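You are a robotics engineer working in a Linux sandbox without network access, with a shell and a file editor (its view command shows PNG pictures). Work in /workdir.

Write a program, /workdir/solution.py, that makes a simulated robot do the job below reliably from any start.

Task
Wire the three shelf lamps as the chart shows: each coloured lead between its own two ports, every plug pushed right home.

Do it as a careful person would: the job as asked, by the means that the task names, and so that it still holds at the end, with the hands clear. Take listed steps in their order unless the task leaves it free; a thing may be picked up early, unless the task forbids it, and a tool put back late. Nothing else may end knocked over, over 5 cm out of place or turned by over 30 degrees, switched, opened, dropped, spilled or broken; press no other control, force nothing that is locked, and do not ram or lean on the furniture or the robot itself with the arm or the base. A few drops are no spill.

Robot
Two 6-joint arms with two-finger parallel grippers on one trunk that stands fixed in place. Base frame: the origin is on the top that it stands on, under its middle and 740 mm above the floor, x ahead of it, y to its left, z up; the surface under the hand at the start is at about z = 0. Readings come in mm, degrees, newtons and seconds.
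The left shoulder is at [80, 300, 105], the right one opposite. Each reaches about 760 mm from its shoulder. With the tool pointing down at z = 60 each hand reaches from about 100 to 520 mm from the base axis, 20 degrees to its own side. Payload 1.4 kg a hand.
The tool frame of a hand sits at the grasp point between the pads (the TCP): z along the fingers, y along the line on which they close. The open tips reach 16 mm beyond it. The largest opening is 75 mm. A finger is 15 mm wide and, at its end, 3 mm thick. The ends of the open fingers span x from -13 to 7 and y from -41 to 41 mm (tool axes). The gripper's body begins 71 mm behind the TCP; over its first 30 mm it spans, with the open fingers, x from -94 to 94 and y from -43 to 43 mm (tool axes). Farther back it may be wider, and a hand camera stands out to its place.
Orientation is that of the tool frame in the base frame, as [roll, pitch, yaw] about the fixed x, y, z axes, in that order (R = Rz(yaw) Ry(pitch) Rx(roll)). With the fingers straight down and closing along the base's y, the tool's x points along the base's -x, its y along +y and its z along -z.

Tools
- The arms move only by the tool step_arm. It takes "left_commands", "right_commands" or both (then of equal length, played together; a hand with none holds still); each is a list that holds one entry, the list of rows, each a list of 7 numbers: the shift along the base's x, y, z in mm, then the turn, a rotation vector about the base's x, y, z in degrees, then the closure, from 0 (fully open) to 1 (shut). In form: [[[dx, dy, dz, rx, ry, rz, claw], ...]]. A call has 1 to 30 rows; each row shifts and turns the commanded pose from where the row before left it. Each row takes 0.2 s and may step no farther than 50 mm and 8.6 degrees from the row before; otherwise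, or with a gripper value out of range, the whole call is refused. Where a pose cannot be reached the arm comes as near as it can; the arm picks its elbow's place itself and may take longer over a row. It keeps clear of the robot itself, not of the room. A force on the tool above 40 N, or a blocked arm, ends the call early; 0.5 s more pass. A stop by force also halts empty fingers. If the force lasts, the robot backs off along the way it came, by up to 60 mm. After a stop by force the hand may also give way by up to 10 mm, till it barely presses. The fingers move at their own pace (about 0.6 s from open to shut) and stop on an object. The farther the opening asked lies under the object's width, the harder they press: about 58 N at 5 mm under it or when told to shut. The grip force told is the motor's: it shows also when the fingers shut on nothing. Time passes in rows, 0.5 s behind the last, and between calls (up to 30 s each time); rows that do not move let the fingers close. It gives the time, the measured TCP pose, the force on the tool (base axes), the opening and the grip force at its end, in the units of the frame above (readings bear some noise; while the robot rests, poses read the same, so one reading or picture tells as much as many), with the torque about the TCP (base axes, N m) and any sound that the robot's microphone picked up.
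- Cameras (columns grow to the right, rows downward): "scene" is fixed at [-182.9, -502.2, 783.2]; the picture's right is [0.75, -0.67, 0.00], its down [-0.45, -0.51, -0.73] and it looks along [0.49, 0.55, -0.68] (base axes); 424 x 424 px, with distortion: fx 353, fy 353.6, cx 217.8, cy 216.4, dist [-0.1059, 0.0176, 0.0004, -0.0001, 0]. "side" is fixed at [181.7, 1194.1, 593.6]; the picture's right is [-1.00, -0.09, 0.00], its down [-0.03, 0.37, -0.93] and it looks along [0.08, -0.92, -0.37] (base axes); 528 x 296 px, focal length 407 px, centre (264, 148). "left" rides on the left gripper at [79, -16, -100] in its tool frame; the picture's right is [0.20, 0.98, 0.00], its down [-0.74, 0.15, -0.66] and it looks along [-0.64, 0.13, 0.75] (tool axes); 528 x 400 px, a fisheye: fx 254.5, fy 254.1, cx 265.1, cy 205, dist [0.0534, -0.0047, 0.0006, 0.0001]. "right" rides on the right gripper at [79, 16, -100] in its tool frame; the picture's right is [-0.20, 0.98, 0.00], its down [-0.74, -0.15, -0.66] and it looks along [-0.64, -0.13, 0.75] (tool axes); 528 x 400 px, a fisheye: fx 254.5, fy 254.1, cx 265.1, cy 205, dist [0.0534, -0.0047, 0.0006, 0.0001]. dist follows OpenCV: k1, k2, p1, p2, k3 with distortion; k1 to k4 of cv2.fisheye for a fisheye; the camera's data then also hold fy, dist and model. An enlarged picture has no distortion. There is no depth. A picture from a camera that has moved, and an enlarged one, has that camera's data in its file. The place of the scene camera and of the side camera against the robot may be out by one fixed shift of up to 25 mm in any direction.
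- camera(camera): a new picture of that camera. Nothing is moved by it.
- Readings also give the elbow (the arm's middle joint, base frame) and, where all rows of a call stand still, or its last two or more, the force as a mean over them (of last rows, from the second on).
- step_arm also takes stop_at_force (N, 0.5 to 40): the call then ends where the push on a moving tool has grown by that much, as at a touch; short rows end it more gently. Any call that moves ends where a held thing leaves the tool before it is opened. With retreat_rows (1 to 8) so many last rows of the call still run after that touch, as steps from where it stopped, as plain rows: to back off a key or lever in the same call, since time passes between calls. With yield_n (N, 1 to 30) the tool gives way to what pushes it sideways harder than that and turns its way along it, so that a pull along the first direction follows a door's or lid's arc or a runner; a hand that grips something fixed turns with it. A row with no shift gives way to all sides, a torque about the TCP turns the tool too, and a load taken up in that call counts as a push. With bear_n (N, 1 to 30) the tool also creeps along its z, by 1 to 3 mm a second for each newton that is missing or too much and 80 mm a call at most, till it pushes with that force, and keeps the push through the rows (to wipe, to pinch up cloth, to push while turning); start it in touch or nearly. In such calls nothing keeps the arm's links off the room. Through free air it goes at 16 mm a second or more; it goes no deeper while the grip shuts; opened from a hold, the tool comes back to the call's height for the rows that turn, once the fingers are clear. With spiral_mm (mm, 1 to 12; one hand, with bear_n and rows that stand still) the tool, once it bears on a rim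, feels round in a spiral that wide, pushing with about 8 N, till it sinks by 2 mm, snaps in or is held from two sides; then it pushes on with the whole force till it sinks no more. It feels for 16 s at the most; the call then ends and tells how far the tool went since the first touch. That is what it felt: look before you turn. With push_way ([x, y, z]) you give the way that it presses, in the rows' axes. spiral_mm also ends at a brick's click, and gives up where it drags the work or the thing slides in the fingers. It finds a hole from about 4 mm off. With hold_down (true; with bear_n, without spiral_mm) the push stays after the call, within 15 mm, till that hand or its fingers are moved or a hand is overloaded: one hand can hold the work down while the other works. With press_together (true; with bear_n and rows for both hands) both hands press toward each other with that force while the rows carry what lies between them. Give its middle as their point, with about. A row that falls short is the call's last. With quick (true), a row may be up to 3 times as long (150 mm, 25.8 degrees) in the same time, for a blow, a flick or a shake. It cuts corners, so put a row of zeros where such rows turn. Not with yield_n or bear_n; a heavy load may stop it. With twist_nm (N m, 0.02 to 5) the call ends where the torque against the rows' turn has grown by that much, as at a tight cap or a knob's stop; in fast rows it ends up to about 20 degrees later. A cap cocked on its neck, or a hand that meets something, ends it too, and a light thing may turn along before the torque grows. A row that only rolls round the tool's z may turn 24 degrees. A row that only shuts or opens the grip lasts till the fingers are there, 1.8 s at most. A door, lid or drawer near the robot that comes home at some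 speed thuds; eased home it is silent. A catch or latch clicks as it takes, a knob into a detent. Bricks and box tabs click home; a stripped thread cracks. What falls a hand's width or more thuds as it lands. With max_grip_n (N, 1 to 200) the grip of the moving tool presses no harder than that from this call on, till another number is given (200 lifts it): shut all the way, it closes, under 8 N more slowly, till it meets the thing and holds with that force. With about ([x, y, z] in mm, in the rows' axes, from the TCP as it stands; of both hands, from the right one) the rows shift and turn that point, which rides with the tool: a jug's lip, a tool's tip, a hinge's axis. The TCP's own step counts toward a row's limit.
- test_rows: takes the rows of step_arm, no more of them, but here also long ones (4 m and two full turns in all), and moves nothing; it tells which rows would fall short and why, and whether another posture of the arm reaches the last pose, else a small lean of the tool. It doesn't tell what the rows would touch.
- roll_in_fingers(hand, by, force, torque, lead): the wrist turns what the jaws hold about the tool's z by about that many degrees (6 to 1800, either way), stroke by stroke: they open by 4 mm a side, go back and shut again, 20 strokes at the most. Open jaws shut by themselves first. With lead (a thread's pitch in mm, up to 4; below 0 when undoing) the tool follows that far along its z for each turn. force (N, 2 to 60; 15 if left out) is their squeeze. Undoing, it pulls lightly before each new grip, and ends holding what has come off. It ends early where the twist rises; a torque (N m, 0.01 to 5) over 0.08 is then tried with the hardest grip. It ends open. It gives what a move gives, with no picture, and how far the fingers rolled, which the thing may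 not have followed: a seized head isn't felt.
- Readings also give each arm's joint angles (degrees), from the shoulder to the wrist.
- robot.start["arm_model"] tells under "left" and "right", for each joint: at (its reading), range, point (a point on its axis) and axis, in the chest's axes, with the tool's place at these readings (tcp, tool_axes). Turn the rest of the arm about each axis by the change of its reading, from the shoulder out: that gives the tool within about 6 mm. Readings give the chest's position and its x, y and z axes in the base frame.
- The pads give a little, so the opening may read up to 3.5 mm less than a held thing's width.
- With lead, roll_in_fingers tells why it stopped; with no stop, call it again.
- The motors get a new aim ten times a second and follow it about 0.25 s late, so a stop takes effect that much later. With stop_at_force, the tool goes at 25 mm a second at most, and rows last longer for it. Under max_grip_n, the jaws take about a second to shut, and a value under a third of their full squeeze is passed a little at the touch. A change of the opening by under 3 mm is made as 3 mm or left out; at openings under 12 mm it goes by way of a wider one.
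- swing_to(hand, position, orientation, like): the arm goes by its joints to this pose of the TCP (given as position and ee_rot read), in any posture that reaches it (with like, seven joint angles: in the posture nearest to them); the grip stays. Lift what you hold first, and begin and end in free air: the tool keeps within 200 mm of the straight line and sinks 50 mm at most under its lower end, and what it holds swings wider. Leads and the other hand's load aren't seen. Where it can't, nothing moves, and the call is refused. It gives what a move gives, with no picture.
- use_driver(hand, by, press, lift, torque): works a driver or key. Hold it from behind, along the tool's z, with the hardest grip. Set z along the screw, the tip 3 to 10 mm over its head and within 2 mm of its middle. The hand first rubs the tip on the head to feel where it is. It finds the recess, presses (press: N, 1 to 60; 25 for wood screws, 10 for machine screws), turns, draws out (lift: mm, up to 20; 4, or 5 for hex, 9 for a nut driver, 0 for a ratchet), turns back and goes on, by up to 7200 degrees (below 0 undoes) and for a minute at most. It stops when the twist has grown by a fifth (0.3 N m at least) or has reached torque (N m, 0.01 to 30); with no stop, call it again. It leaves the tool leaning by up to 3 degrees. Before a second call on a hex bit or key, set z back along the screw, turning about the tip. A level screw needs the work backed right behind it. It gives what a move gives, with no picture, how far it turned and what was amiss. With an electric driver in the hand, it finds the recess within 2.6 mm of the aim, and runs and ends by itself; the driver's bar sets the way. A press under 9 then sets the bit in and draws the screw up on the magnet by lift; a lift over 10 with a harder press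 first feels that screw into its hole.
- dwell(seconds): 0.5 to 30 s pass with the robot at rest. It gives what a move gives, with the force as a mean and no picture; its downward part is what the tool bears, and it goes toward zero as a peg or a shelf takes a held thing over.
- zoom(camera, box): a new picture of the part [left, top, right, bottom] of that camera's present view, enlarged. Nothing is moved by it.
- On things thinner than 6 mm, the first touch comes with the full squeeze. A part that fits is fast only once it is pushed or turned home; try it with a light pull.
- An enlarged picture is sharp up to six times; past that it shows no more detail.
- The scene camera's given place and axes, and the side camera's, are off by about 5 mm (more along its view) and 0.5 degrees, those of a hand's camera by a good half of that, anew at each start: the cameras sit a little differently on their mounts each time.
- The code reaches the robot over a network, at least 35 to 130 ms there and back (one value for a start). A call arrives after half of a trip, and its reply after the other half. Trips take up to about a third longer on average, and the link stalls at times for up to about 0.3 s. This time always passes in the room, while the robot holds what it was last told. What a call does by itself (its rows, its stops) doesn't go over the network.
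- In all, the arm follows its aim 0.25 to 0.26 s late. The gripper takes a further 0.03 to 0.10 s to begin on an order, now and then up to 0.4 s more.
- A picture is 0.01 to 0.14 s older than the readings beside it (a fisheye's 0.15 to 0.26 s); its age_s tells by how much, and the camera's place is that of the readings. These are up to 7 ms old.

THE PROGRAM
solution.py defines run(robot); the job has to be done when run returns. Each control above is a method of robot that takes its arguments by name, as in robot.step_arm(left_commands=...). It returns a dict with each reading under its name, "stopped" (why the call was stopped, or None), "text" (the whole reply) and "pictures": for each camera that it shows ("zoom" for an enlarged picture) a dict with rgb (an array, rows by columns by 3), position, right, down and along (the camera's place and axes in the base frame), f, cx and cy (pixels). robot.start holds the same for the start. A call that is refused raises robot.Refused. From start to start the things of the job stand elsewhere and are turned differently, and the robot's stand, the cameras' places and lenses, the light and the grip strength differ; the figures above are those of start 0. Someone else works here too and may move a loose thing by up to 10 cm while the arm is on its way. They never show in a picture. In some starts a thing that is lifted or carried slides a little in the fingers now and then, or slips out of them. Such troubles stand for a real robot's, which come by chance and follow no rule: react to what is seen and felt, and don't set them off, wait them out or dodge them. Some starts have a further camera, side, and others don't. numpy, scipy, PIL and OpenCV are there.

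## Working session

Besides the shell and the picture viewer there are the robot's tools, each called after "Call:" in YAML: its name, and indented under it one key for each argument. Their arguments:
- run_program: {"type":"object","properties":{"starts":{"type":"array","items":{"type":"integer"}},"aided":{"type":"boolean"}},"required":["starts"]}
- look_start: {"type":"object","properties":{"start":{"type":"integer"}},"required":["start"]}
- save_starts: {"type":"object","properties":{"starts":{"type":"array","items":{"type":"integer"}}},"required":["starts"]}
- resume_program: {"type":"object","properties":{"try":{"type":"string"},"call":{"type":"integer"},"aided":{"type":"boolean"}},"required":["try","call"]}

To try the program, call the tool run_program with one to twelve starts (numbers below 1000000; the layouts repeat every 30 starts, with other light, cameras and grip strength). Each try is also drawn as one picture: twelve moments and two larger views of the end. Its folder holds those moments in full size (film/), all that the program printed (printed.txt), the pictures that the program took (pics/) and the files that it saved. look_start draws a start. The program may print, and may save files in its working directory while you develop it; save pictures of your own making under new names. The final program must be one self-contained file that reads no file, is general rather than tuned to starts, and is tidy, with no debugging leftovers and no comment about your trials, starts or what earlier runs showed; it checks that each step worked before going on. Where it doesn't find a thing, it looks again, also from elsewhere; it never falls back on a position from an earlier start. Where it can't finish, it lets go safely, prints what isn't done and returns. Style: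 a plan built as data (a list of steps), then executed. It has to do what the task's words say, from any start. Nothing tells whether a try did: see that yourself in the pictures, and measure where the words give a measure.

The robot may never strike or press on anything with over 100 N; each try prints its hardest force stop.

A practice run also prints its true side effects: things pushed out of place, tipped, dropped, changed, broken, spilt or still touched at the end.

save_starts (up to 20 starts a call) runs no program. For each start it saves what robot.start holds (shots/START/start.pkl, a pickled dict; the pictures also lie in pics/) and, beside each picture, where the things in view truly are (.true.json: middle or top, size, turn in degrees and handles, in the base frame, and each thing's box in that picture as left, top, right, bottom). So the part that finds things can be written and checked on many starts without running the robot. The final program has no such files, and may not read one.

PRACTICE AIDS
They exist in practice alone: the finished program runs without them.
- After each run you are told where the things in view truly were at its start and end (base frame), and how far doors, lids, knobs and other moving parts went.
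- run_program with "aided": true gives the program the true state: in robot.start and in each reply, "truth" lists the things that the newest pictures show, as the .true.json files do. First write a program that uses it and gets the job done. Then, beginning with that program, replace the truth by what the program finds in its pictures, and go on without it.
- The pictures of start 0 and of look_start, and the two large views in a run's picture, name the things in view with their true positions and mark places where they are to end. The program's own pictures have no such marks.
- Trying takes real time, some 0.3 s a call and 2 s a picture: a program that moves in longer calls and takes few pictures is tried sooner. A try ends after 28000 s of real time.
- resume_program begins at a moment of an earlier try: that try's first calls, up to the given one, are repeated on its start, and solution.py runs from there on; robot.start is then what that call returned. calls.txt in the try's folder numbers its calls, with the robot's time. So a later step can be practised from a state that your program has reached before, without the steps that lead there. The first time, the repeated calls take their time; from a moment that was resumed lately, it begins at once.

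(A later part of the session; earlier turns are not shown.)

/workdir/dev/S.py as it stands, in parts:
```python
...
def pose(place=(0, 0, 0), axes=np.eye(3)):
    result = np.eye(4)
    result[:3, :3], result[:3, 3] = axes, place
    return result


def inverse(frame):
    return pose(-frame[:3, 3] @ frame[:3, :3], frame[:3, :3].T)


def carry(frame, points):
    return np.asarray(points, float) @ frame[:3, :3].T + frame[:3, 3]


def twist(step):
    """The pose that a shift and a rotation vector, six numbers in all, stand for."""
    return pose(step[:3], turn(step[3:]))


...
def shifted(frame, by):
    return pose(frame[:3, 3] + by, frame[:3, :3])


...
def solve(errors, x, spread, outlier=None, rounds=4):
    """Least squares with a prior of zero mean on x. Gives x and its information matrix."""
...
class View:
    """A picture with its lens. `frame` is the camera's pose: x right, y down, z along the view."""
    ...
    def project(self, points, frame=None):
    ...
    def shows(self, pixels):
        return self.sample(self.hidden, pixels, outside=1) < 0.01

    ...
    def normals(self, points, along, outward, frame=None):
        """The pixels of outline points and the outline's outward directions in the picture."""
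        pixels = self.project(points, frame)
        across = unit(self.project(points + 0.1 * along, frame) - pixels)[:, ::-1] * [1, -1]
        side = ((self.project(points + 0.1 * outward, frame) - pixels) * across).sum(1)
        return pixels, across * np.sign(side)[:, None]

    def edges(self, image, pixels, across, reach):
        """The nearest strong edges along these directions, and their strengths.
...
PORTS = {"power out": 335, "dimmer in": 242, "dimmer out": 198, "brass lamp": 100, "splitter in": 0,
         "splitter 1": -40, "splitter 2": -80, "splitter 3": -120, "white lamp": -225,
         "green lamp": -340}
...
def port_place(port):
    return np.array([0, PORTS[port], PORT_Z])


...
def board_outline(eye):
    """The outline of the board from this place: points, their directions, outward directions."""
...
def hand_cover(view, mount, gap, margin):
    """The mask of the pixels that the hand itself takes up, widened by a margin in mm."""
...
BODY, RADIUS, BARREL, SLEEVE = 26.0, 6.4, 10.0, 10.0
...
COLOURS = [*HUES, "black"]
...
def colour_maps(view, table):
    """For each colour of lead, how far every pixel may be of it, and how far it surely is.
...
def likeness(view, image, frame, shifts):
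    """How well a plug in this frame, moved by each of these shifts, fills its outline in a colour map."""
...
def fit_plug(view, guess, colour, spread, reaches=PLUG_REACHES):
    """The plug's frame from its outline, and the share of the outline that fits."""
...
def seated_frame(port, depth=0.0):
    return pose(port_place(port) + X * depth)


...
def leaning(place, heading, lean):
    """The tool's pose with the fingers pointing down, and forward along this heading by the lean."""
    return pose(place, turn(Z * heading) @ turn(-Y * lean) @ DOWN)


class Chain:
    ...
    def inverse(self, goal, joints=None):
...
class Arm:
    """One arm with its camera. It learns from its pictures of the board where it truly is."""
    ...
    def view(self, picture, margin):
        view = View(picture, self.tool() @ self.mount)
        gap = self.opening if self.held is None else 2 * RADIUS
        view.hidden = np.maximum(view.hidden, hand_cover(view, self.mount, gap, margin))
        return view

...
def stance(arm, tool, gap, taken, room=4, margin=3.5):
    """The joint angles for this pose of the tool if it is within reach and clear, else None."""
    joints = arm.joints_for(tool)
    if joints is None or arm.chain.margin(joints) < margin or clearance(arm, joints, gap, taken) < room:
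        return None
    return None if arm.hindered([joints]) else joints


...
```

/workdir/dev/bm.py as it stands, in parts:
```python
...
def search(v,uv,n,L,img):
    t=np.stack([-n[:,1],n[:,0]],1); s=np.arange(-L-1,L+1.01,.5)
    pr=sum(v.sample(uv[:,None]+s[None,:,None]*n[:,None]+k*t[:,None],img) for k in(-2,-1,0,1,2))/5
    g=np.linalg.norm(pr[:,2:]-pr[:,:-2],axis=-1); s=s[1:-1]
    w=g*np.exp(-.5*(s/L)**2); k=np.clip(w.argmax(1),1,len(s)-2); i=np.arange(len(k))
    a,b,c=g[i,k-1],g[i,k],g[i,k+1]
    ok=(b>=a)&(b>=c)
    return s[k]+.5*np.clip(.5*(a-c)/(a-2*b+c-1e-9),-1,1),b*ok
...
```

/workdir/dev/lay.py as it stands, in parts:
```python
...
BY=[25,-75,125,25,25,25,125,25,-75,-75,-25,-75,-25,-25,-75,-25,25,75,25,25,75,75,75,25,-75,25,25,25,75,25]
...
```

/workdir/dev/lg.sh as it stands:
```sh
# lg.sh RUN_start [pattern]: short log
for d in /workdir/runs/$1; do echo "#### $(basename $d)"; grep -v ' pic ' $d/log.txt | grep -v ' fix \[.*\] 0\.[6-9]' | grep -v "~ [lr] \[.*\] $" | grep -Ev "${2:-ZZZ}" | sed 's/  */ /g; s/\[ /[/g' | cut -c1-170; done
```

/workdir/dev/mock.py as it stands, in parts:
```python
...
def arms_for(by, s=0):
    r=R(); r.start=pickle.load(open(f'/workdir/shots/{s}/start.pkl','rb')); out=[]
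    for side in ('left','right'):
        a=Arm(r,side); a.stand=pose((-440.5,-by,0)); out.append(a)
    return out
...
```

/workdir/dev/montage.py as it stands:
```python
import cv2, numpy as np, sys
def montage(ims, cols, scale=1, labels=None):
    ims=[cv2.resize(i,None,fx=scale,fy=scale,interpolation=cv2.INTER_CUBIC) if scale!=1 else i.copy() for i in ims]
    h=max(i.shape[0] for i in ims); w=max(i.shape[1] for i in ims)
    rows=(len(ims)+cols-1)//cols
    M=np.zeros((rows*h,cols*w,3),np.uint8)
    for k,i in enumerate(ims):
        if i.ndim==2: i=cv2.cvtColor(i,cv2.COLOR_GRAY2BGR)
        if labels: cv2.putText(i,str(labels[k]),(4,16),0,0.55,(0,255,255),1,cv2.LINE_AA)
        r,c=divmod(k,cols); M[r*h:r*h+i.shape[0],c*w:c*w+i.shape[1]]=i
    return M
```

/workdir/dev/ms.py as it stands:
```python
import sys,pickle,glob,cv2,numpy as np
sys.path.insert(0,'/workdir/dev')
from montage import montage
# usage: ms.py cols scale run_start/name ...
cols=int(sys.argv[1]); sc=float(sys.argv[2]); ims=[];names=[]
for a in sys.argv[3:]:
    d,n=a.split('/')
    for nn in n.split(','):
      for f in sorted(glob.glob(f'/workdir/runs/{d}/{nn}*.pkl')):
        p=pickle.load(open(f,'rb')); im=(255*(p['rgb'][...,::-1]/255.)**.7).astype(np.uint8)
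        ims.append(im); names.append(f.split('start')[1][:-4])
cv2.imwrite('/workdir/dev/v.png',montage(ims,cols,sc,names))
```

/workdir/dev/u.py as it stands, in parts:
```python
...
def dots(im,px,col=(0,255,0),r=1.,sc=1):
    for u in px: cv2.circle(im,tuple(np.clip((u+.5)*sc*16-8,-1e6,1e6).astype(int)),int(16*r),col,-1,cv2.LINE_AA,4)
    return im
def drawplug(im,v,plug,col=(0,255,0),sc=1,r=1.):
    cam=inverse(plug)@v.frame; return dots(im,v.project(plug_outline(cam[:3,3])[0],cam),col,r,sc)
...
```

View /workdir/dev/v.png

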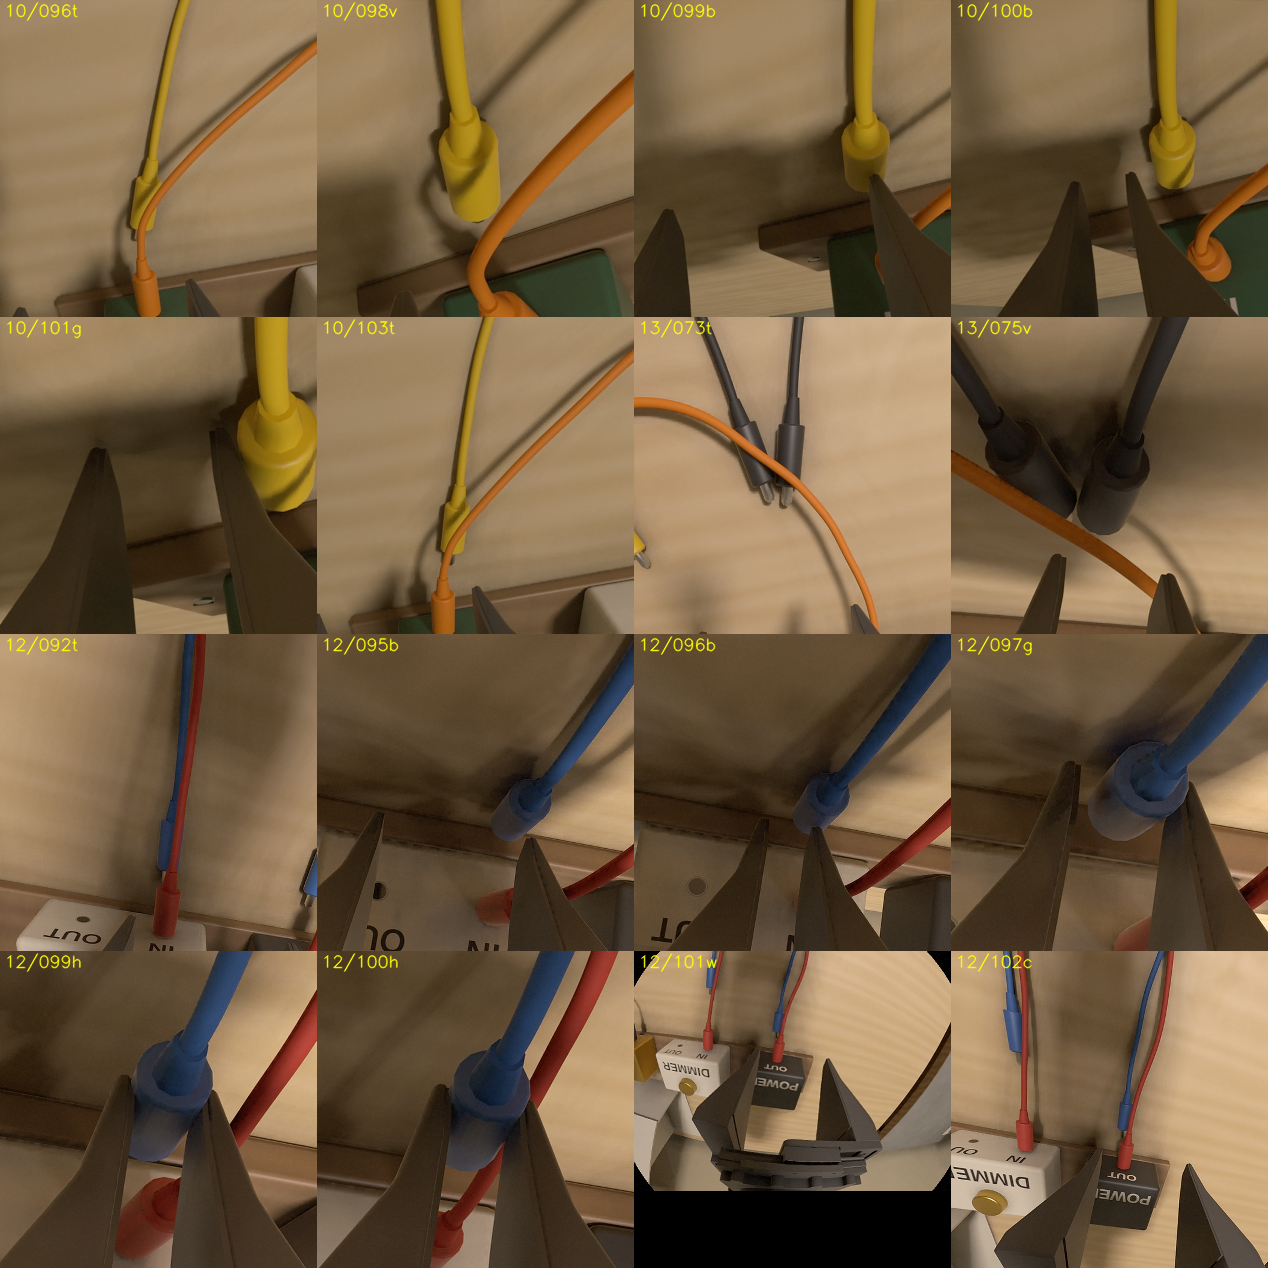

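```bash
cd /workdir; grep -H "  check" runs/02[67]*/log.txt | sed 's/  */ /g; s/runs.//; s/.log.txt://' | awk '{printf "%s\n",$0}' | python3 -c "
import sys,re
rows=[]
for l in sys.stdin:
    m=re.search(r'^(\S+) .*check (.*?) (-?[\d.]+|None) \[(.*?)\] \[.*\] \[(.*)\]',l)
    if m: rows.append((m.group(5),m.group(3),m.group(1),m.group(2),m.group(4)))
import collections
d=collections.defaultdict(list)
for r in rows: d[r[0]].append(r[1])
for k,v in d.items(): print(k,len(v),sorted(v,key=lambda x: 9 if x=='None' else float(x)))
for r in rows:
    if r[0]!='427.0': print(r)
"
```

```text
427.0 135 ['-2.22', '-1.54', '-1.12', '-0.94', '-0.92', '-0.79', '-0.77', '-0.76', '-0.74', '-0.72', '-0.71', '-0.7', '-0.66', '-0.6', '-0.59', '-0.58', '-0.58', '-0.57', '-0.57', '-0.56', '-0.54', '-0.54', '-0.51', '-0.51', '-0.5', '-0.49', '-0.49', '-0.48', '-0.46', '-0.45', '-0.44', '-0.44', '-0.44', '-0.43', '-0.42', '-0.41', '-0.41', '-0.39', '-0.39', '-0.39', '-0.38', '-0.37', '-0.36', '-0.35', '-0.35', '-0.35', '-0.34', '-0.33', '-0.33', '-0.33', '-0.3', '-0.3', '-0.3', '-0.29', '-0.28', '-0.26', '-0.26', '-0.24', '-0.24', '-0.23', '-0.22', '-0.22', '-0.2', '-0.2', '-0.19', '-0.19', '-0.19', '-0.19', '-0.18', '-0.18', '-0.18', '-0.18', '-0.18', '-0.15', '-0.15', '-0.14', '-0.14', '-0.13', '-0.13', '-0.12', '-0.11', '-0.1', '-0.09', '-0.08', '-0.08', '-0.08', '-0.06', '-0.06', '-0.06', '-0.05', '-0.04', '-0.04', '-0.03', '-0.02', '-0.02', '-0.02', '-0.0', '0.0', '0.03', '0.06', '0.06', '0.06', '0.06', '0.07', '0.07', '0.07', '0.08', '0.08', '0.11', '0.12', '0.13', '0.13', '0.13', '0.17', '0.18', '0.19', '0.22', '0.24', '0.24', '0.25', '0.3', '0.31', '0.32', '0.33', '0.35', '0.36', '0.39', '0.55', '0.56', '0.82', '0.86', '1.04', '1.45', 'None', 'None']
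426.0 6 ['-0.89', '-0.34', '-0.21', '-0.11', '0.5', '0.6']
425.0 6 ['0.74', '0.96', '0.99', '1.21', '1.29', '1.63']
('426.0', '-0.21', '026_start11', 'splitter in', '1.0, 0.92')
('425.0', '1.63', '026_start5', 'splitter 3', '0.95, 0.98')
('425.0', '1.21', '026_start5', 'splitter 3', '0.95, 1.0')
('426.0', '0.5', '027_start10', 'green lamp', '0.89, 0.82')
('426.0', '-0.34', '027_start12', 'power out', '0.94, 1.0')
('425.0', '0.96', '027_start12', 'dimmer in', '1.0, 0.95')
('425.0', '0.74', '027_start12', 'dimmer in', '0.99, 0.97')
('426.0', '-0.11', '027_start12', 'brass lamp', '0.94, 1.0')
('426.0', '-0.89', '027_start12', 'power out', '0.94, 1.0')
('425.0', '0.99', '027_start14', 'dimmer out', '0.99, 0.98')
('425.0', '1.29', '027_start14', 'dimmer out', '0.98, 0.97')
('426.0', '0.6', '027_start14', 'dimmer in', '0.98, 1.0')
```

```bash
cd /workdir; cat > dev/chk.py <<'EOF'
import re,glob,sys
def rows(pat='02[67]*'):
    out=[]
    for f in sorted(glob.glob(f'/workdir/runs/{pat}/log.txt')):
        pic=None
        for l in open(f):
            m=re.search(r'pic (\d+s)',l)
            if m: pic=m.group(1)
            m=re.search(r'  check (.*?) (-?[\d.]+|None) \[(.*?)\] \[(.*)\] \[(.*)\]',l)
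            if m: out.append(dict(f=f.replace('log.txt',pic+'.pkl'),port=m.group(1),out=None if m.group(2)=='None' else float(m.group(2)),cam=[float(x) for x in m.group(4).split()],true=m.group(5),fit=m.group(3)))
    return out
if __name__=='__main__':
    for r in rows():
        if r['true']!='427.0' or r['out'] is None or abs(r['out']+.2)>.8: print(r['f'].split('runs/')[1],r['port'],r['out'],r['true'],r['cam'],r['fit'])
EOF
python dev/chk.py
```

```text
026_start0/111s.pkl brass lamp 0.86 427.0 [-2.8, 195.7, 115.5] 0.94, 0.88
026_start11/124s.pkl splitter in -0.21 426.0 [0.6, -194.8, 151.4] 1.0, 0.92
026_start2/170s.pkl dimmer out 1.04 427.0 [0.3, -172.2, 150.0] 0.81, 0.78
026_start4/165s.pkl brass lamp 1.45 427.0 [-4.0, -79.3, 157.5] 0.93, 0.97
026_start5/114s.pkl splitter 3 1.63 425.0 [4.2, 170.3, 122.9] 0.95, 0.98
026_start5/116s.pkl splitter 3 1.21 425.0 [-3.6, -146.4, 123.3] 0.95, 1.0
027_start10/130s.pkl green lamp 0.5 426.0 [-7.1, 79.8, 148.4] 0.89, 0.82
027_start12/145s.pkl power out -0.34 426.0 [2.2, 93.0, 119.8] 0.94, 1.0
027_start12/146s.pkl dimmer in 0.96 425.0 [1.7, 186.0, 119.8] 1.0, 0.95
027_start12/148s.pkl dimmer in 0.74 425.0 [1.8, 142.2, 112.0] 0.99, 0.97
027_start12/153s.pkl dimmer out -1.54 427.0 [4.2, 91.2, 117.2] 0.94, 1.0
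027_start12/154s.pkl brass lamp -0.11 426.0 [3.8, 189.2, 117.2] 0.94, 1.0
027_start12/157s.pkl splitter 1 None 427.0 [-0.4, 144.0, 145.9] 0.05, 0.21
027_start12/169s.pkl power out -0.89 426.0 [3.7, 92.8, 118.6] 0.94, 1.0
027_start14/121s.pkl dimmer out 0.99 425.0 [2.2, -244.7, 173.4] 0.99, 0.98
027_start14/123s.pkl dimmer out 1.29 425.0 [-3.7, 102.9, 120.9] 0.98, 0.97
027_start14/127s.pkl dimmer in 0.6 426.0 [-1.0, 146.3, 126.2] 0.98, 1.0
027_start14/132s.pkl brass lamp None 427.0 [2.2, -142.6, 171.7] -0.03, 0.11
027_start14/138s.pkl splitter 1 -2.22 427.0 [6.5, -91.7, 112.5] 0.92, 1.0
027_start14/145s.pkl green lamp 0.82 427.0 [-5.8, 191.0, 148.0] 0.79, 0.97
027_start9/173s.pkl power out -1.12 427.0 [4.8, 102.0, 108.9] 0.93, 1.0
```

```bash
cd /workdir; python dev/ms.py 4 0.6 026_start5/114s,116s 027_start12/146s,148s 027_start14/121s,123s 027_start12/145s,169s,153s,157s 027_start14/138s,132s,127s 026_start4/165s 026_start2/170s 026_start0/111s
```

```text
(no output)
```

View /workdir/dev/v.png

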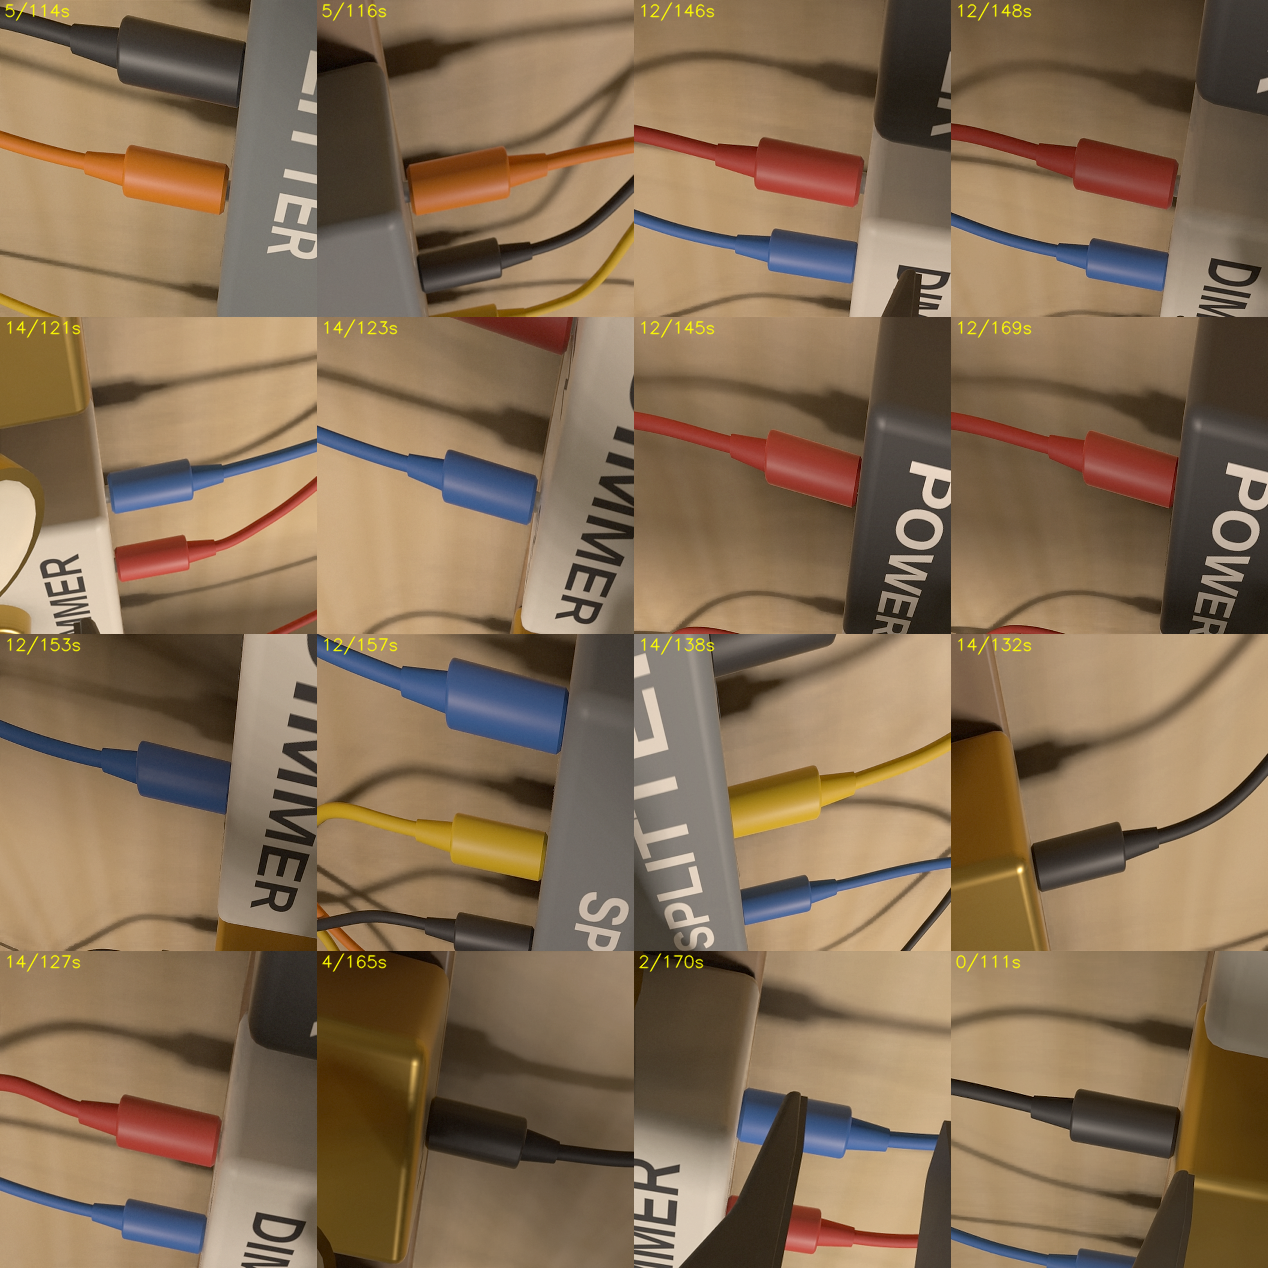

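```bash
cd /workdir; for r in 026_start5 027_start12 027_start14; do sh dev/lg.sh $r 'test|seen' | grep -A14 -E "check .*425" | grep -E "check|press|snap|between|shut" | cut -c1-150; done; grep -B6 -A6 "check splitter 1 None" runs/027_start12/log.txt | tr -s ' ' | cut -c1-150;  grep -B6 -A6 "check brass lamp None" runs/027_start14/log.txt | tr -s ' ' | cut -c1-150; cat src/b_board.py
```

```text
 592 c346 check splitter 3 1.63 [0.95, 0.98] [4.2 170.3 122.9] [425.0]
 604 c350 check splitter 3 1.21 [0.95, 1.0] [-3.6 -146.4 123.3] [425.0]
 621 c358 between [-0.3 0.8 -0.1 -0. 0.1 0.4] 0.98
 623 c359 shut 11.5
 626 c360 pressed [1.8 -121.8 34.4] False 0 29
 628 c362 == check white lamp
 633 c365 check white lamp -0.35 [0.94, 0.94] [-1. 79.3 149.3] [427.0]
 633 c365 == check green lamp
 633 c366 check green lamp 0.19 [0.79, 0.97] [-0.5 194.3 149.3] [427.0]
 633 c366 == check splitter 3
 644 c370 check splitter 3 -0.76 [0.89, 0.94] [-3.3 -79.8 155.9] [427.0]
 644 c370 == check splitter 2
 799 c472 check dimmer in 0.96 [1.0, 0.95] [1.7 186. 119.8] [425.0]
 802 c475 check dimmer in 0.74 [0.99, 0.97] [1.8 142.2 112. ] [425.0]
 817 c482 between [-1.2 1.9 -1.6 -0.1 -1.9 -1.1] 0.84
 828 c487 between [-0.5 -0. 0.6 -0. -0.8 0.3] 0.75
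 830 c488 shut 11.5
 833 c489 pressed [-0.1 245.1 33.6] False 0 29
 836 c491 == check dimmer out
 842 c494 check dimmer out -1.54 [0.94, 1.0] [4.2 91.2 117.2] [427.0]
 842 c494 == check brass lamp
 842 c495 check brass lamp -0.11 [0.94, 1.0] [3.8 189.2 117.2] [426.0]
 842 c495 == check splitter in
 842 c496 check splitter in 0.33 [0.99, 0.98] [4. 289.2 117.2] [427.0]
 842 c496 == check splitter 1
 733 c400 check dimmer out 0.99 [0.99, 0.98] [2.2 -244.7 173.4] [425.0]
 743 c404 check dimmer out 1.29 [0.98, 0.97] [-3.7 102.9 120.9] [425.0]
 761 c412 between [-0.5 -0.1 -1.1 -0. -1.3 -0.5] 1.0
 762 c413 shut 11.3
 765 c414 pressed [1.1 199.1 34.1] False 0 29
 768 c416 == check dimmer in
 772 c419 check dimmer in 0.6 [0.98, 1.0] [-1. 146.3 126.2] [426.0]
 772 c419 == check power out
 775 c422 check power out -0.15 [0.94, 1.0] [0.8 98.5 123.7] [427.0]
 775 c422 == check dimmer out
 775 c423 check dimmer out -0.19 [1.0, 0.98] [0.6 235.5 123.7] [427.0]
 775 c423 == check brass lamp
 842 c496 check splitter in 0.33 [0.99, 0.98] [ 4. 289.2 117.2] [427.0]
 842 c496 == check splitter 1
 848 c497 ~ l [ 23.3 -13.6 136.6] F [-11.0, 6.8, -5.8] 
 848 c498 fix [-3.8 0.6 -4.1 -0.1 0.1 -0.1] 0.57 0
 848 c498 pic 156w
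 848 c499 pic 157s
 848 c499 check splitter 1 None [0.05, 0.21] [ -0.4 144. 145.9] [427.0]
 857 c502 fix [ 0.3 -1.2 -0.1 0.2 0. -0.1] 0.8 0
 857 c502 pic 158w
 857 c503 pic 159s
 857 c503 check splitter 1 -0.44 [0.95, 1.0] [ -3.4 -150.8 140.3] [427.0]
 857 c503 == check splitter 2
 857 c504 pic 160s
 775 c423 pic 130s
 775 c423 check dimmer out -0.19 [1.0, 0.98] [ 0.6 235.5 123.7] [427.0]
 775 c423 == check brass lamp
 785 c426 fix [ 4.2 2.8 -2.5 0.7 0.6 -0. ] 0.45 0
 785 c426 pic 131w
 785 c427 pic 132s
 785 c427 check brass lamp None [-0.03, 0.11] [ 2.2 -142.6 171.7] [427.0]
 796 c430 fix [-1.6 -1.1 1.2 0.1 0.6 0.4] 0.66 0
 796 c430 pic 133w
 796 c431 pic 134s
 796 c431 check brass lamp -0.37 [0.95, 1.0] [-26.5 147. 175.9] [427.0]
 796 c431 == check splitter in
 805 c434 fix [-0.2 -0.2 -1.6 -0.3 -0.3 0.1] 0.66 0


# ---------------------------------------------------------------- the board

PORT_Z = 34.0
PORTS = {"power out": 335, "dimmer in": 242, "dimmer out": 198, "brass lamp": 100, "splitter in": 0,
         "splitter 1": -40, "splitter 2": -80, "splitter 3": -120, "white lamp": -225,
         "green lamp": -340}
BOXES = [((0, y - half, 11.2), (62, y + half, 62), 4.3) for y, half in
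         ((335, 37.2), (220, 47.5), (100, 27.5), (-60, 85), (-225, 27.5), (-340, 27.5))]
PLANK = ((0.4, -400, 0), (70, 390, 11.6), 1.0)
Fix = namedtuple("Fix", "frame information share ports")


def port_place(port):
    return np.array([0, PORTS[port], PORT_Z])


def board_edges(spacing=4):
    """Points on the rounded edges of the boxes: core point, direction, side, radius, box."""
    rows = []
    for index, (low, high, radius) in enumerate(BOXES + [PLANK]):
        middle, half = np.add(low, high) / 2, np.subtract(high, low) / 2 - radius
        for axis, along in enumerate(np.eye(3)):
            count = max(1, int(2 * half[axis] / spacing))
            for signs in ((1, 1), (1, -1), (-1, 1), (-1, -1)):
                side = np.insert(signs, axis, 0)
                for share in (2 * np.arange(count) + 1) / count - 1:
                    rows.append([*middle + half * (side + 0.94 * share * along), *along, *side, radius, index])
    return np.array(rows)


BOARD_EDGES = board_edges()


def board_outline(eye):
    """The outline of the board from this place: points, their directions, outward directions."""
    core, along, side, radius, owner = np.split(BOARD_EDGES, [3, 6, 9, 10], axis=1)
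    outward = unit(np.cross(along, core - eye))
    outward *= np.sign((outward * side).sum(1, keepdims=True))
    points = core + radius * outward
    seen = (outward * side > -1e-9).all(1)
    for index, (low, high, _) in enumerate(BOXES + [PLANK]):
        a, b = ((np.add(corner, inset) - eye) / (points - eye + 1e-9) for corner, inset in ((low, .8), (high, -.8)))
        enter, leave = np.minimum(a, b).max(1), np.maximum(a, b).min(1)
        seen &= (enter >= leave) | (enter >= 1) | (owner[:, 0] == index)
    return points[seen], along[seen], outward[seen]


def find_hole(view, frame, place, reach):
    """The pixel of the port's hole within this many mm of its expected place, or None."""
    pitch, rim = 0.25, 22
    half = int(reach / pitch) + rim
    y, z = np.meshgrid(*[np.arange(-half, half + 1) * pitch] * 2)
    patch = view.sample(view.grey, view.project(place + np.stack([0 * y, y, z], -1), frame))
    radius = np.hypot(*np.meshgrid(*[np.arange(-rim, rim + 1) * pitch] * 2)).astype(np.float32)
    disc = np.clip((radius - 3.0) / 0.8, -0.5, 0.5)
    ring = np.exp(-0.5 * ((radius - 3.3) / 0.45) ** 2) - np.float32(0.3) * (radius < 2.8)
    score = np.maximum(*(cv2.matchTemplate(patch, form, cv2.TM_CCOEFF_NORMED) for form in (disc, ring)))
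    _, best, _, (a, b) = cv2.minMaxLoc(score)
    if best < 0.7 or min(a, b) == 0 or max(a, b) == len(score) - 1:
        return None
    offset = np.array([a + summit(*score[b, a - 1:a + 2]), b + summit(*score[b - 1:b + 2, a])])
    return view.project(place + np.r_[0, (offset + rim - half) * pitch], frame)


def fit_board(view, guess, empty, reaches=(8, 5, 3, 2), spread=(4, 4, 4, 1, 1, 1)):
    """The camera's pose from the board's outline and the holes of the empty ports."""
    x, information, share, holes = np.zeros(6), None, 0, {}
    for reach in reaches:
        frame = guess @ twist(x)
        points, along, outward = board_outline(frame[:3, 3])
        pixels, across = view.normals(points, along, outward, frame)
        keep = view.shows(pixels + 3 * across) & view.shows(pixels - 3 * across)
        keep &= view.scale(points, frame) > 0.6
        if keep.sum() < 30:
            return None
        points, across = points[keep], across[keep]
        found, strength = view.edges(view.root, pixels[keep], across, reach)
        weight = (strength > 0.3) / 1.2
        holes = {}
        for port in empty:
            place = port_place(port)
            scale = view.scale(place, frame)
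            if scale > 0.9 and view.shows(view.project(place + 3.5 * np.array([Y, -Y, Z, -Z]), frame)).all():
                hole = find_hole(view, frame, place, max(1.5, reach / scale))
                if hole is not None:
                    holes[port] = hole
        places = np.reshape([port_place(port) for port in holes], (-1, 3))
        centres = np.reshape(list(holes.values()), (-1, 2))

        def errors(step):
            trial = guess @ twist(step)
            outline = ((view.project(points, trial) - found) * across).sum(1) * weight
            return np.r_[outline, np.tile((view.project(places, trial) - centres).ravel(), 12)]

        x, information = solve(errors, x, spread, outlier=reach / 5)
        share = np.mean((np.abs(errors(x)[:len(points)]) < 0.8) & (weight > 0))
    return Fix(guess @ twist(x), information, share, list(holes))


def search_board(view):
    """The camera's pose when the board may stand anywhere along the table."""
    blurred = cv2.GaussianBlur(view.root, (0, 0), 1.5)
    gx, gy = (cv2.Sobel(blurred, cv2.CV_32F, *order) / 8 for order in ((1, 0), (0, 1)))
    tensor = np.dstack([(gx * gx - gy * gy).sum(2), 2 * (gx * gy).sum(2)])
    tensor /= np.linalg.norm(tensor, axis=2, keepdims=True) + 0.15 ** 2
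    tensor[view.hidden > 0] = 0
    guesses = []
    for y in np.arange(-260, 261, 5):
        points, along, outward = board_outline(view.frame[:3, 3] + Y * y)
        near = view.scale(points - Y * y) > 0.6
        points, along, outward = points[near], along[near], outward[near]
        steps = np.arange(-60, 61, 3)
        for yaw in np.arange(-10, 11, 2) if near.sum() > 30 else ():
            frame = pose(view.frame[:3, 3] + Y * y, turn(Z * yaw) @ view.frame[:3, :3])
            _, across = view.normals(points, along, outward, frame)
            doubled = np.stack([across[:, 0] ** 2 - across[:, 1] ** 2, 2 * across.prod(1)], 1)
            seen = view.sample(tensor, view.project(points - steps[:, None, None] * X, frame), outside=0)
            scores = (seen * doubled).sum((1, 2))
            guesses.append((scores.max(), shifted(frame, X * steps[scores.argmax()])))
    frames = []
    for _, frame in sorted(guesses, key=lambda guess: -guess[0]):
        if len(frames) < 10 and all(np.abs(twist_of(inverse(other) @ frame) / [15, 15, 15, 4, 4, 4]).max() > 1
                                    for other in frames):
            frames.append(frame)
    fixes = [fit_board(view, frame, PORTS, (12, 8, 6, 4, 3, 2), (10, 10, 10, 3, 3, 3)) for frame in frames]
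    return max(filter(None, fixes), key=lambda fix: fix.share + 0.1 * len(fix.ports), default=None)
```

```bash
cd /workdir/dev; cat > t39.py <<'EOF'
from u import *
from chk import rows
from multiprocessing import Pool
def load(f):
    p=pickle.load(open(f,'rb')); v=View(p,p['frame']); v.hidden=p['hidden'].astype(np.float32); v.p=p; return v
def so(view, port, colour, draw=None):
    guess, x = view.frame, np.zeros(6)
    pivot = pose(port_place(port))
    def moved(step): return pivot @ twist(step) @ inverse(pivot) @ guess
    for reach in (4, 2, 1, .7):
        frame = moved(x)
        points, along, outward = board_outline(frame[:3, 3])
        pixels, across = view.normals(points, along, outward, frame)
        scale = view.scale(points, frame)
        keep = view.shows(pixels) & (np.abs(points-port_place(port))[:,1]<120)
        if keep.sum()<4: return None
        points, across, scale = points[keep], across[keep], scale[keep]
        found, strength = view.edges(view.root, pixels[keep], across, reach * scale.mean())
        weight = (strength > 0.1) / (0.25*scale)
        def errors(step):
            return ((view.project(points, moved(step)) - found) * across).sum(1) * weight
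        x, info = solve(errors, x, (3,3,2,.5,1.5,.5), outlier=reach*1.5)
    view.frame = moved(x)
    if draw is not None:
        dots(draw,view.project(points),(0,255,0),2); dots(draw,found,(0,0,255),1.2)
    cover = port_place(port) + [(x, y, RADIUS) for x in (-5, 40) for y in (-15, 15)]
    cv2.fillConvexPoly(view.hidden, cv2.convexHull(np.clip(view.project(cover), -3000, 3000).astype(np.int32)), 1)
    shifts = np.array([(x, y, 0) for x in np.arange(-10, 1.1) for y in np.arange(-9, 9.1)])
    scores = likeness(view, view.maps[colour], seated_frame(port), shifts) + 0.002 * shifts[:, 0]
    frame, share = fit_plug(view, shifted(seated_frame(port), shifts[scores.argmax()]), colour,
                            (3, 1, 0.3, 0.01, 0.5, 2), (3, 1.5, 1, 0.6))
    if draw is not None: drawplug(draw,view,frame,(255,255,0),r=1.5)
    return (-frame[0, 3] if scores.max() > 0.35 else None), view.frame[:3,3]-port_place(port), np.sqrt(np.linalg.inv(info)[0,0])
def one(r):
    v=load(r['f']); v.maps=colour_maps(v,v.p['table']); return so(v,v.p['port'],v.p['colour'])
if __name__=='__main__':
    R=rows(); O=Pool(2).map(one,R)
    for t in ('427.0','426.0','425.0'):
        a=np.array([(r['out'],o[0]) for r,o in zip(R,O) if r['true']==t and r['out'] is not None and o and o[0] is not None]); print(t,len(a),a.mean(0),a.std(0))
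    for r,o in zip(R,O):
        if r['true']!='427.0' or not o or o[0] is None or abs(o[0]+.1)>.6: print(r['f'].split('runs/')[1],r['port'],r['true'],r['out'],o and (o[0] and round(o[0],2),o[1].round(),o[2].round(2)))
EOF
python t39.py
```

```text
427.0 133 [-0.2  -0.09] [0.43 0.52]
426.0 6 [-0.08 -0.05] [0.51 0.8 ]
425.0 6 [1.14 1.27] [0.28 0.17]
026_start0/111s.pkl brass lamp 427.0 0.86 (np.float64(0.77), array([ -4., 196., 116.]), np.float64(0.12))
026_start11/117s.pkl green lamp 427.0 -0.19 (np.float64(-1.54), array([  1.,  78., 152.]), np.float64(0.09))
026_start11/123s.pkl splitter 1 427.0 -0.71 (np.float64(-2.98), array([   3., -155.,  151.]), np.float64(0.64))
026_start11/124s.pkl splitter in 426.0 -0.21 (np.float64(-1.47), array([   2., -195.,  151.]), np.float64(0.71))
026_start11/126s.pkl brass lamp 427.0 0.07 (np.float64(0.68), array([ -3., 140., 175.]), np.float64(0.09))
026_start11/130s.pkl dimmer in 427.0 0.08 (np.float64(0.54), array([ -3., 141., 111.]), np.float64(0.09))
026_start11/132s.pkl power out 427.0 -0.06 (np.float64(0.8), array([ -2.,  87., 111.]), np.float64(0.1))
026_start2/176s.pkl power out 427.0 0.3 (np.float64(0.54), array([ -2.,  59., 158.]), np.float64(0.11))
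026_start3/132s.pkl splitter 1 427.0 -0.18 (np.float64(0.5), array([ -3., 180., 122.]), np.float64(0.12))
026_start4/158s.pkl white lamp 427.0 -0.13 (np.float64(-0.71), array([ -2.,  75., 146.]), np.float64(0.08))
026_start5/110s.pkl splitter in 427.0 0.06 (np.float64(0.69), array([ -1., 289., 121.]), np.float64(0.3))
026_start5/112s.pkl splitter 1 427.0 0.22 (np.float64(-1.21), array([  4.,  91., 123.]), np.float64(0.41))
026_start5/114s.pkl splitter 3 425.0 1.63 (np.float64(1.13), array([ -2., 171., 123.]), np.float64(0.08))
026_start5/116s.pkl splitter 3 425.0 1.21 (np.float64(1.39), array([  -4., -147.,  123.]), np.float64(0.15))
027_start10/130s.pkl green lamp 426.0 0.5 (np.float64(-0.22), array([ -2.,  80., 149.]), np.float64(0.09))
027_start12/145s.pkl power out 426.0 -0.34 (np.float64(0.17), array([ -1.,  93., 120.]), np.float64(0.08))
027_start12/146s.pkl dimmer in 425.0 0.96 (np.float64(1.23), array([ -1., 187., 120.]), np.float64(0.07))
027_start12/148s.pkl dimmer in 425.0 0.74 (np.float64(1.23), array([ -2., 143., 112.]), np.float64(0.08))
027_start12/153s.pkl dimmer out 427.0 -1.54 (np.float64(-1.26), array([  2.,  92., 117.]), np.float64(0.08))
027_start12/154s.pkl brass lamp 426.0 -0.11 (np.float64(0.17), array([ -2., 189., 117.]), np.float64(0.08))
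027_start12/157s.pkl splitter 1 427.0 None (np.float64(1.87), array([ -4., 144., 146.]), np.float64(0.14))
027_start12/165s.pkl green lamp 427.0 0.55 (np.float64(0.93), array([-11., 191., 145.]), np.float64(0.13))
027_start12/169s.pkl power out 426.0 -0.89 (np.float64(-0.21), array([ -1.,  92., 119.]), np.float64(0.08))
027_start13/115s.pkl green lamp 427.0 -0.18 (np.float64(-1.08), array([ -2.,  77., 149.]), np.float64(0.09))
027_start13/130s.pkl power out 427.0 -0.08 (np.float64(0.76), array([ -5., 102., 124.]), np.float64(0.1))
027_start14/121s.pkl dimmer out 425.0 0.99 (np.float64(1.58), array([  -4., -245.,  173.]), np.float64(0.07))
027_start14/123s.pkl dimmer out 425.0 1.29 (np.float64(1.07), array([ -3., 104., 121.]), np.float64(0.09))
027_start14/127s.pkl dimmer in 426.0 0.6 (np.float64(1.25), array([ -5., 147., 126.]), np.float64(0.1))
027_start14/132s.pkl brass lamp 427.0 None (np.float64(-5.57), array([   4., -147.,  170.]), np.float64(0.65))
027_start14/138s.pkl splitter 1 427.0 -2.22 (np.float64(-1.54), array([  2., -92., 112.]), np.float64(0.21))
027_start14/145s.pkl green lamp 427.0 0.82 (np.float64(0.7), array([ -4., 191., 148.]), np.float64(0.21))
027_start14/147s.pkl green lamp 427.0 0.03 (np.float64(-0.94), array([ -2.,  76., 144.]), np.float64(0.09))
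027_start9/171s.pkl dimmer in 427.0 0.06 (np.float64(-1.27), array([  0., 149., 105.]), np.float64(0.08))
```

```bash
cd /workdir/dev; cat > t40.py <<'EOF'
from u import *
from lay import BY
import re
from multiprocessing import Pool
def one(f):
    p=pickle.load(open(f,'rb')); v=View(p,p['frame'])
    if not p['truth']: return []
    v.hidden=np.maximum(v.hidden,hand_cover(v,p['mount'],p['gap'] if p['held'] is None else 12.8,1.))
    by=BY[int(re.search(r'start(\d+)',f).group(1))%30]; t=p['truth']; t=t['things'] if isinstance(t,dict) else t
    out=[]
    for o in t:
        c=np.array(o['centre'])
        if 'plug' in o['name'] and c[0]>423 and 32<c[2]<36:
            port=min(PORTS,key=lambda k:abs(PORTS[k]+by-c[1])); fr=seated_frame(port)
            eye=v.frame[:3,3]-port_place(port)
            if not v.shows(v.project(carry(fr,[(0,0,0),(-36,0,0),(-13,7,0),(-13,-7,0)]))).all() or np.linalg.norm(eye)>260: continue
            col=o['name'].split()[0]
            g,sh=fit_plug(v,fr,col,(3,1,.3,.01,.5,2),(2.5,1.5,1))
            out.append((f,port,col,c[0],-g[0,3],sh,*eye))
    return out
if __name__=='__main__':
    fs=sorted(glob.glob('/workdir/runs/02[67]*/*w.pkl'))
    R=sum(Pool(2).map(one,fs),[]); pickle.dump(R,open('t40.pkl','wb'))
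    A=np.array([r[3:] for r in R]); el=np.degrees(np.arctan2(A[:,5],-A[:,3]))
    for lo,hi in ((0,35),(35,50),(50,60),(60,70),(70,80),(80,86),(86,100)):
        for t in (427,426,425):
            k=(el>lo)&(el<=hi)&(A[:,0]==t)&(A[:,2]>.6)
            if k.sum(): print(lo,hi,t,k.sum(),A[k,1].mean().round(2),A[k,1].std().round(2),[ (c[:3],np.round(np.mean([a for a,r,kk in zip(A[:,1],R,k) if kk and r[2]==c] or [9]),2).item()) for c in COLOURS])
EOF
python t40.py
```

```text
0 35 427 261 -0.26 2.12 [('red', -0.02), ('ora', 0.92), ('yel', -0.33), ('blu', -1.47), ('bla', -1.18)]
0 35 426 10 -0.01 1.21 [('red', 0.75), ('ora', -0.04), ('yel', 9.0), ('blu', -0.47), ('bla', -1.1)]
0 35 425 7 1.3 0.95 [('red', 1.04), ('ora', 1.46), ('yel', 9.0), ('blu', 2.04), ('bla', 9.0)]
35 50 427 59 0.74 1.02 [('red', 0.05), ('ora', 0.6), ('yel', 1.54), ('blu', 0.52), ('bla', 0.47)]
35 50 426 3 1.16 0.7 [('red', 9.0), ('ora', 0.17), ('yel', 9.0), ('blu', 9.0), ('bla', 1.65)]
35 50 425 3 2.36 0.41 [('red', 2.36), ('ora', 9.0), ('yel', 9.0), ('blu', 9.0), ('bla', 9.0)]
50 60 427 102 -0.17 0.75 [('red', -0.21), ('ora', -0.45), ('yel', 0.61), ('blu', 0.0), ('bla', -0.15)]
50 60 426 6 0.53 0.4 [('red', 0.51), ('ora', 0.22), ('yel', 9.0), ('blu', 9.0), ('bla', 1.01)]
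50 60 425 2 2.06 0.01 [('red', 2.06), ('ora', 9.0), ('yel', 9.0), ('blu', 9.0), ('bla', 9.0)]
60 70 427 6 -0.37 0.55 [('red', -0.37), ('ora', 9.0), ('yel', 9.0), ('blu', 9.0), ('bla', 9.0)]
60 70 426 1 -0.23 0.0 [('red', -0.23), ('ora', 9.0), ('yel', 9.0), ('blu', 9.0), ('bla', 9.0)]
60 70 425 3 1.72 0.07 [('red', 1.72), ('ora', 9.0), ('yel', 9.0), ('blu', 9.0), ('bla', 9.0)]
80 86 427 1 0.74 0.0 [('red', 9.0), ('ora', 9.0), ('yel', 9.0), ('blu', 9.0), ('bla', 0.74)]
86 100 427 140 0.12 0.7 [('red', 0.64), ('ora', -0.07), ('yel', 0.11), ('blu', 0.35), ('bla', -0.21)]
86 100 426 5 0.77 0.88 [('red', 0.84), ('ora', 0.48), ('yel', 9.0), ('blu', 9.0), ('bla', 9.0)]
86 100 425 5 1.46 0.39 [('red', 1.0), ('ora', 1.78), ('yel', 9.0), ('blu', 1.75), ('bla', 9.0)]
```

```bash
cd /workdir/dev; cat lay.py | head -20; cat > t41.py <<'EOF'
from mock import *
from lay import BY
S.Arm.hindered=lambda s,p:False
for by in (min(BY.values()) if isinstance(BY,dict) else min(BY), max(BY.values()) if isinstance(BY,dict) else max(BY)):
    arms=arms_for(by)
    for port in PORTS:
        res=[]
        for arm,z in product(arms,(340,300,260)):
            ok=[]
            for heading,lean,back in product((90,-90,60,-60,30,-30),(-15,0,15),(40,110)):
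                tool=leaning((0,0,0),heading,lean); cam=tool@arm.mount
                tool=shifted(tool,np.array([0,PORTS[port]-back*np.sign(heading),z])-cam[:3,3])
                across, down, along = carry(inverse(tool@arm.mount), port_place(port))
                if not (-0.7 * along < down < -0.08 * along and abs(across) < 0.5 * along): continue
                if stance(arm,tool,20,set(),10,6) is not None: ok.append((heading,lean,back))
            res.append(f'{arm.side[0]}{z}:{len(ok)} {sorted({o[0] for o in ok})}')
        print(by,port,*res)
EOF
python t41.py
```

```text
from u import *
import json
BY=[25,-75,125,25,25,25,125,25,-75,-75,-25,-75,-25,-25,-75,-25,25,75,25,25,75,75,75,25,-75,25,25,25,75,25]
COL=dict(red=(0,0,220),blue=(220,80,0),black=(0,0,0),orange=(0,140,255),yellow=(0,210,210))
W={"red": ("power out", "dimmer in"), "blue": ("dimmer out", "splitter in"),"black": ("brass lamp", "splitter 2"),"orange": ("splitter 3", "green lamp"),"yellow": ("splitter 1", "white lamp")}
def layout(s):
    L={}
    for t in json.load(open(f'/workdir/shots/{s}/pics/000_scene.true.json'))['things']:
        c=t['name'].split()[0]
        if 'plug' in t['name']: L.setdefault(c,{}).setdefault('plugs',[]).append(lying((t['centre'][0]-440.5,t['centre'][1]-BY[s]),t['yaw']+90)@pose((13,0,0)))
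        elif 'lead' in t['name']: L.setdefault(c,{})['corners']=np.array(t['corners'])[:,:2]-[440.5,BY[s]]
    return L
if __name__=='__main__':
  ims=[]
  for s in range(30):
    k=.36; im=np.full((150,420,3),235,np.uint8); P=lambda p:(int(210-p[1]*k),int(12-p[0]*k))
    for c,ps in W.items():
        for p in ps: cv2.circle(im,P((10,PORTS[p])),4,COL[c],-1)
    for c,d in layout(s).items():
        if 'corners' in d: cv2.polylines(im,[np.array([P(q) for q in d['corners']])],True,COL[c],1,cv2.LINE_AA)
-75 power out l340:0 [] l300:0 [] l260:0 [] r340:0 [] r300:0 [] r260:0 []
-75 dimmer in l340:0 [] l300:0 [] l260:1 [90] r340:0 [] r300:0 [] r260:0 []
-75 dimmer out l340:0 [] l300:0 [] l260:1 [90] r340:0 [] r300:0 [] r260:0 []
-75 brass lamp l340:0 [] l300:0 [] l260:0 [] r340:0 [] r300:0 [] r260:0 []
-75 splitter in l340:0 [] l300:0 [] l260:0 [] r340:0 [] r300:0 [] r260:0 []
-75 splitter 1 l340:0 [] l300:0 [] l260:0 [] r340:0 [] r300:0 [] r260:0 []
-75 splitter 2 l340:0 [] l300:0 [] l260:0 [] r340:0 [] r300:0 [] r260:0 []
-75 splitter 3 l340:0 [] l300:0 [] l260:0 [] r340:0 [] r300:0 [] r260:0 []
-75 white lamp l340:0 [] l300:0 [] l260:0 [] r340:0 [] r300:0 [] r260:0 []
-75 green lamp l340:0 [] l300:0 [] l260:0 [] r340:0 [] r300:0 [] r260:0 []
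125 power out l340:0 [] l300:0 [] l260:1 [-90] r340:0 [] r300:0 [] r260:0 []
125 dimmer in l340:0 [] l300:0 [] l260:0 [] r340:0 [] r300:0 [] r260:0 []
125 dimmer out l340:0 [] l300:0 [] l260:0 [] r340:0 [] r300:0 [] r260:0 []
125 brass lamp l340:0 [] l300:0 [] l260:1 [90] r340:0 [] r300:0 [] r260:0 []
125 splitter in l340:0 [] l300:0 [] l260:1 [90] r340:0 [] r300:0 [] r260:0 []
125 splitter 1 l340:0 [] l300:0 [] l260:1 [90] r340:0 [] r300:0 [] r260:0 []
125 splitter 2 l340:0 [] l300:0 [] l260:0 [] r340:0 [] r300:0 [] r260:0 []
125 splitter 3 l340:0 [] l300:0 [] l260:0 [] r340:0 [] r300:0 [] r260:0 []
125 white lamp l340:0 [] l300:0 [] l260:0 [] r340:0 [] r300:0 [] r260:0 []
125 green lamp l340:0 [] l300:0 [] l260:0 [] r340:0 [] r300:0 [] r260:0 []
```

```bash
cd /workdir/dev; cat > t41.py <<'EOF'
from mock import *
from lay import BY
S.Arm.hindered=lambda s,p:False
a=arms_for(0)[0]; print(a.chain.low,a.chain.high)
for by in (-75,125):
    arms=arms_for(by)
    for port in PORTS:
        res=[]
        for arm,z in product(arms,(340,300,260)):
            ok=[]
            for heading,lean,back in product((90,-90,120,-120,150,-150,180),(-35,-20,0),(0,60,120)):
                tool=leaning((0,0,0),heading,lean); cam=tool@arm.mount
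                tool=shifted(tool,np.array([0,PORTS[port]-back*np.sign(heading),z])-cam[:3,3])
                across, down, along = carry(inverse(tool@arm.mount), port_place(port))
                if not (-0.7 * along < down < -0.08 * along and abs(across) < 0.5 * along): continue
                if stance(arm,tool,20,set(),10,6) is not None: ok.append((heading,lean,back))
            if ok: res.append(f'{arm.side[0]}{z}:{len(ok)} {sorted({o[0] for o in ok})}')
        print(by,port,*res)
EOF
python t41.py
```

```text
[-148.  -88.    2.  -88.    2. -118.] [173. 118. 175.  88. 178. 118.]
-75 power out l340:1 [120] l300:4 [-120, 120] l260:7 [-120, 90, 120]
-75 dimmer in l300:1 [90] l260:5 [-120, 90]
-75 dimmer out l340:1 [-150] l300:4 [-150, 90] l260:5 [-150, 90]
-75 brass lamp l300:2 [-150, 90] l260:2 [-150, 90]
-75 splitter in
-75 splitter 1
-75 splitter 2
-75 splitter 3
-75 white lamp
-75 green lamp
125 power out l300:2 [-90, 150] l260:5 [-90, 120, 150]
125 dimmer in l300:3 [-120, 120] l260:5 [-120, -90, 120]
125 dimmer out l340:2 [-120, 120] l300:5 [-120, 120] l260:5 [-120, 120]
125 brass lamp l300:1 [-120] l260:4 [-120, 90]
125 splitter in l340:1 [-150] l300:4 [-150, 90] l260:4 [-150, 90]
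125 splitter 1 l340:2 [-150, 90] l300:5 [-150, 90] l260:5 [-150, 90]
125 splitter 2 l340:1 [90] l300:3 [-150, 90] l260:5 [-150, 90]
125 splitter 3 l300:1 [-150] l260:2 [-150]
125 white lamp
125 green lamp
```

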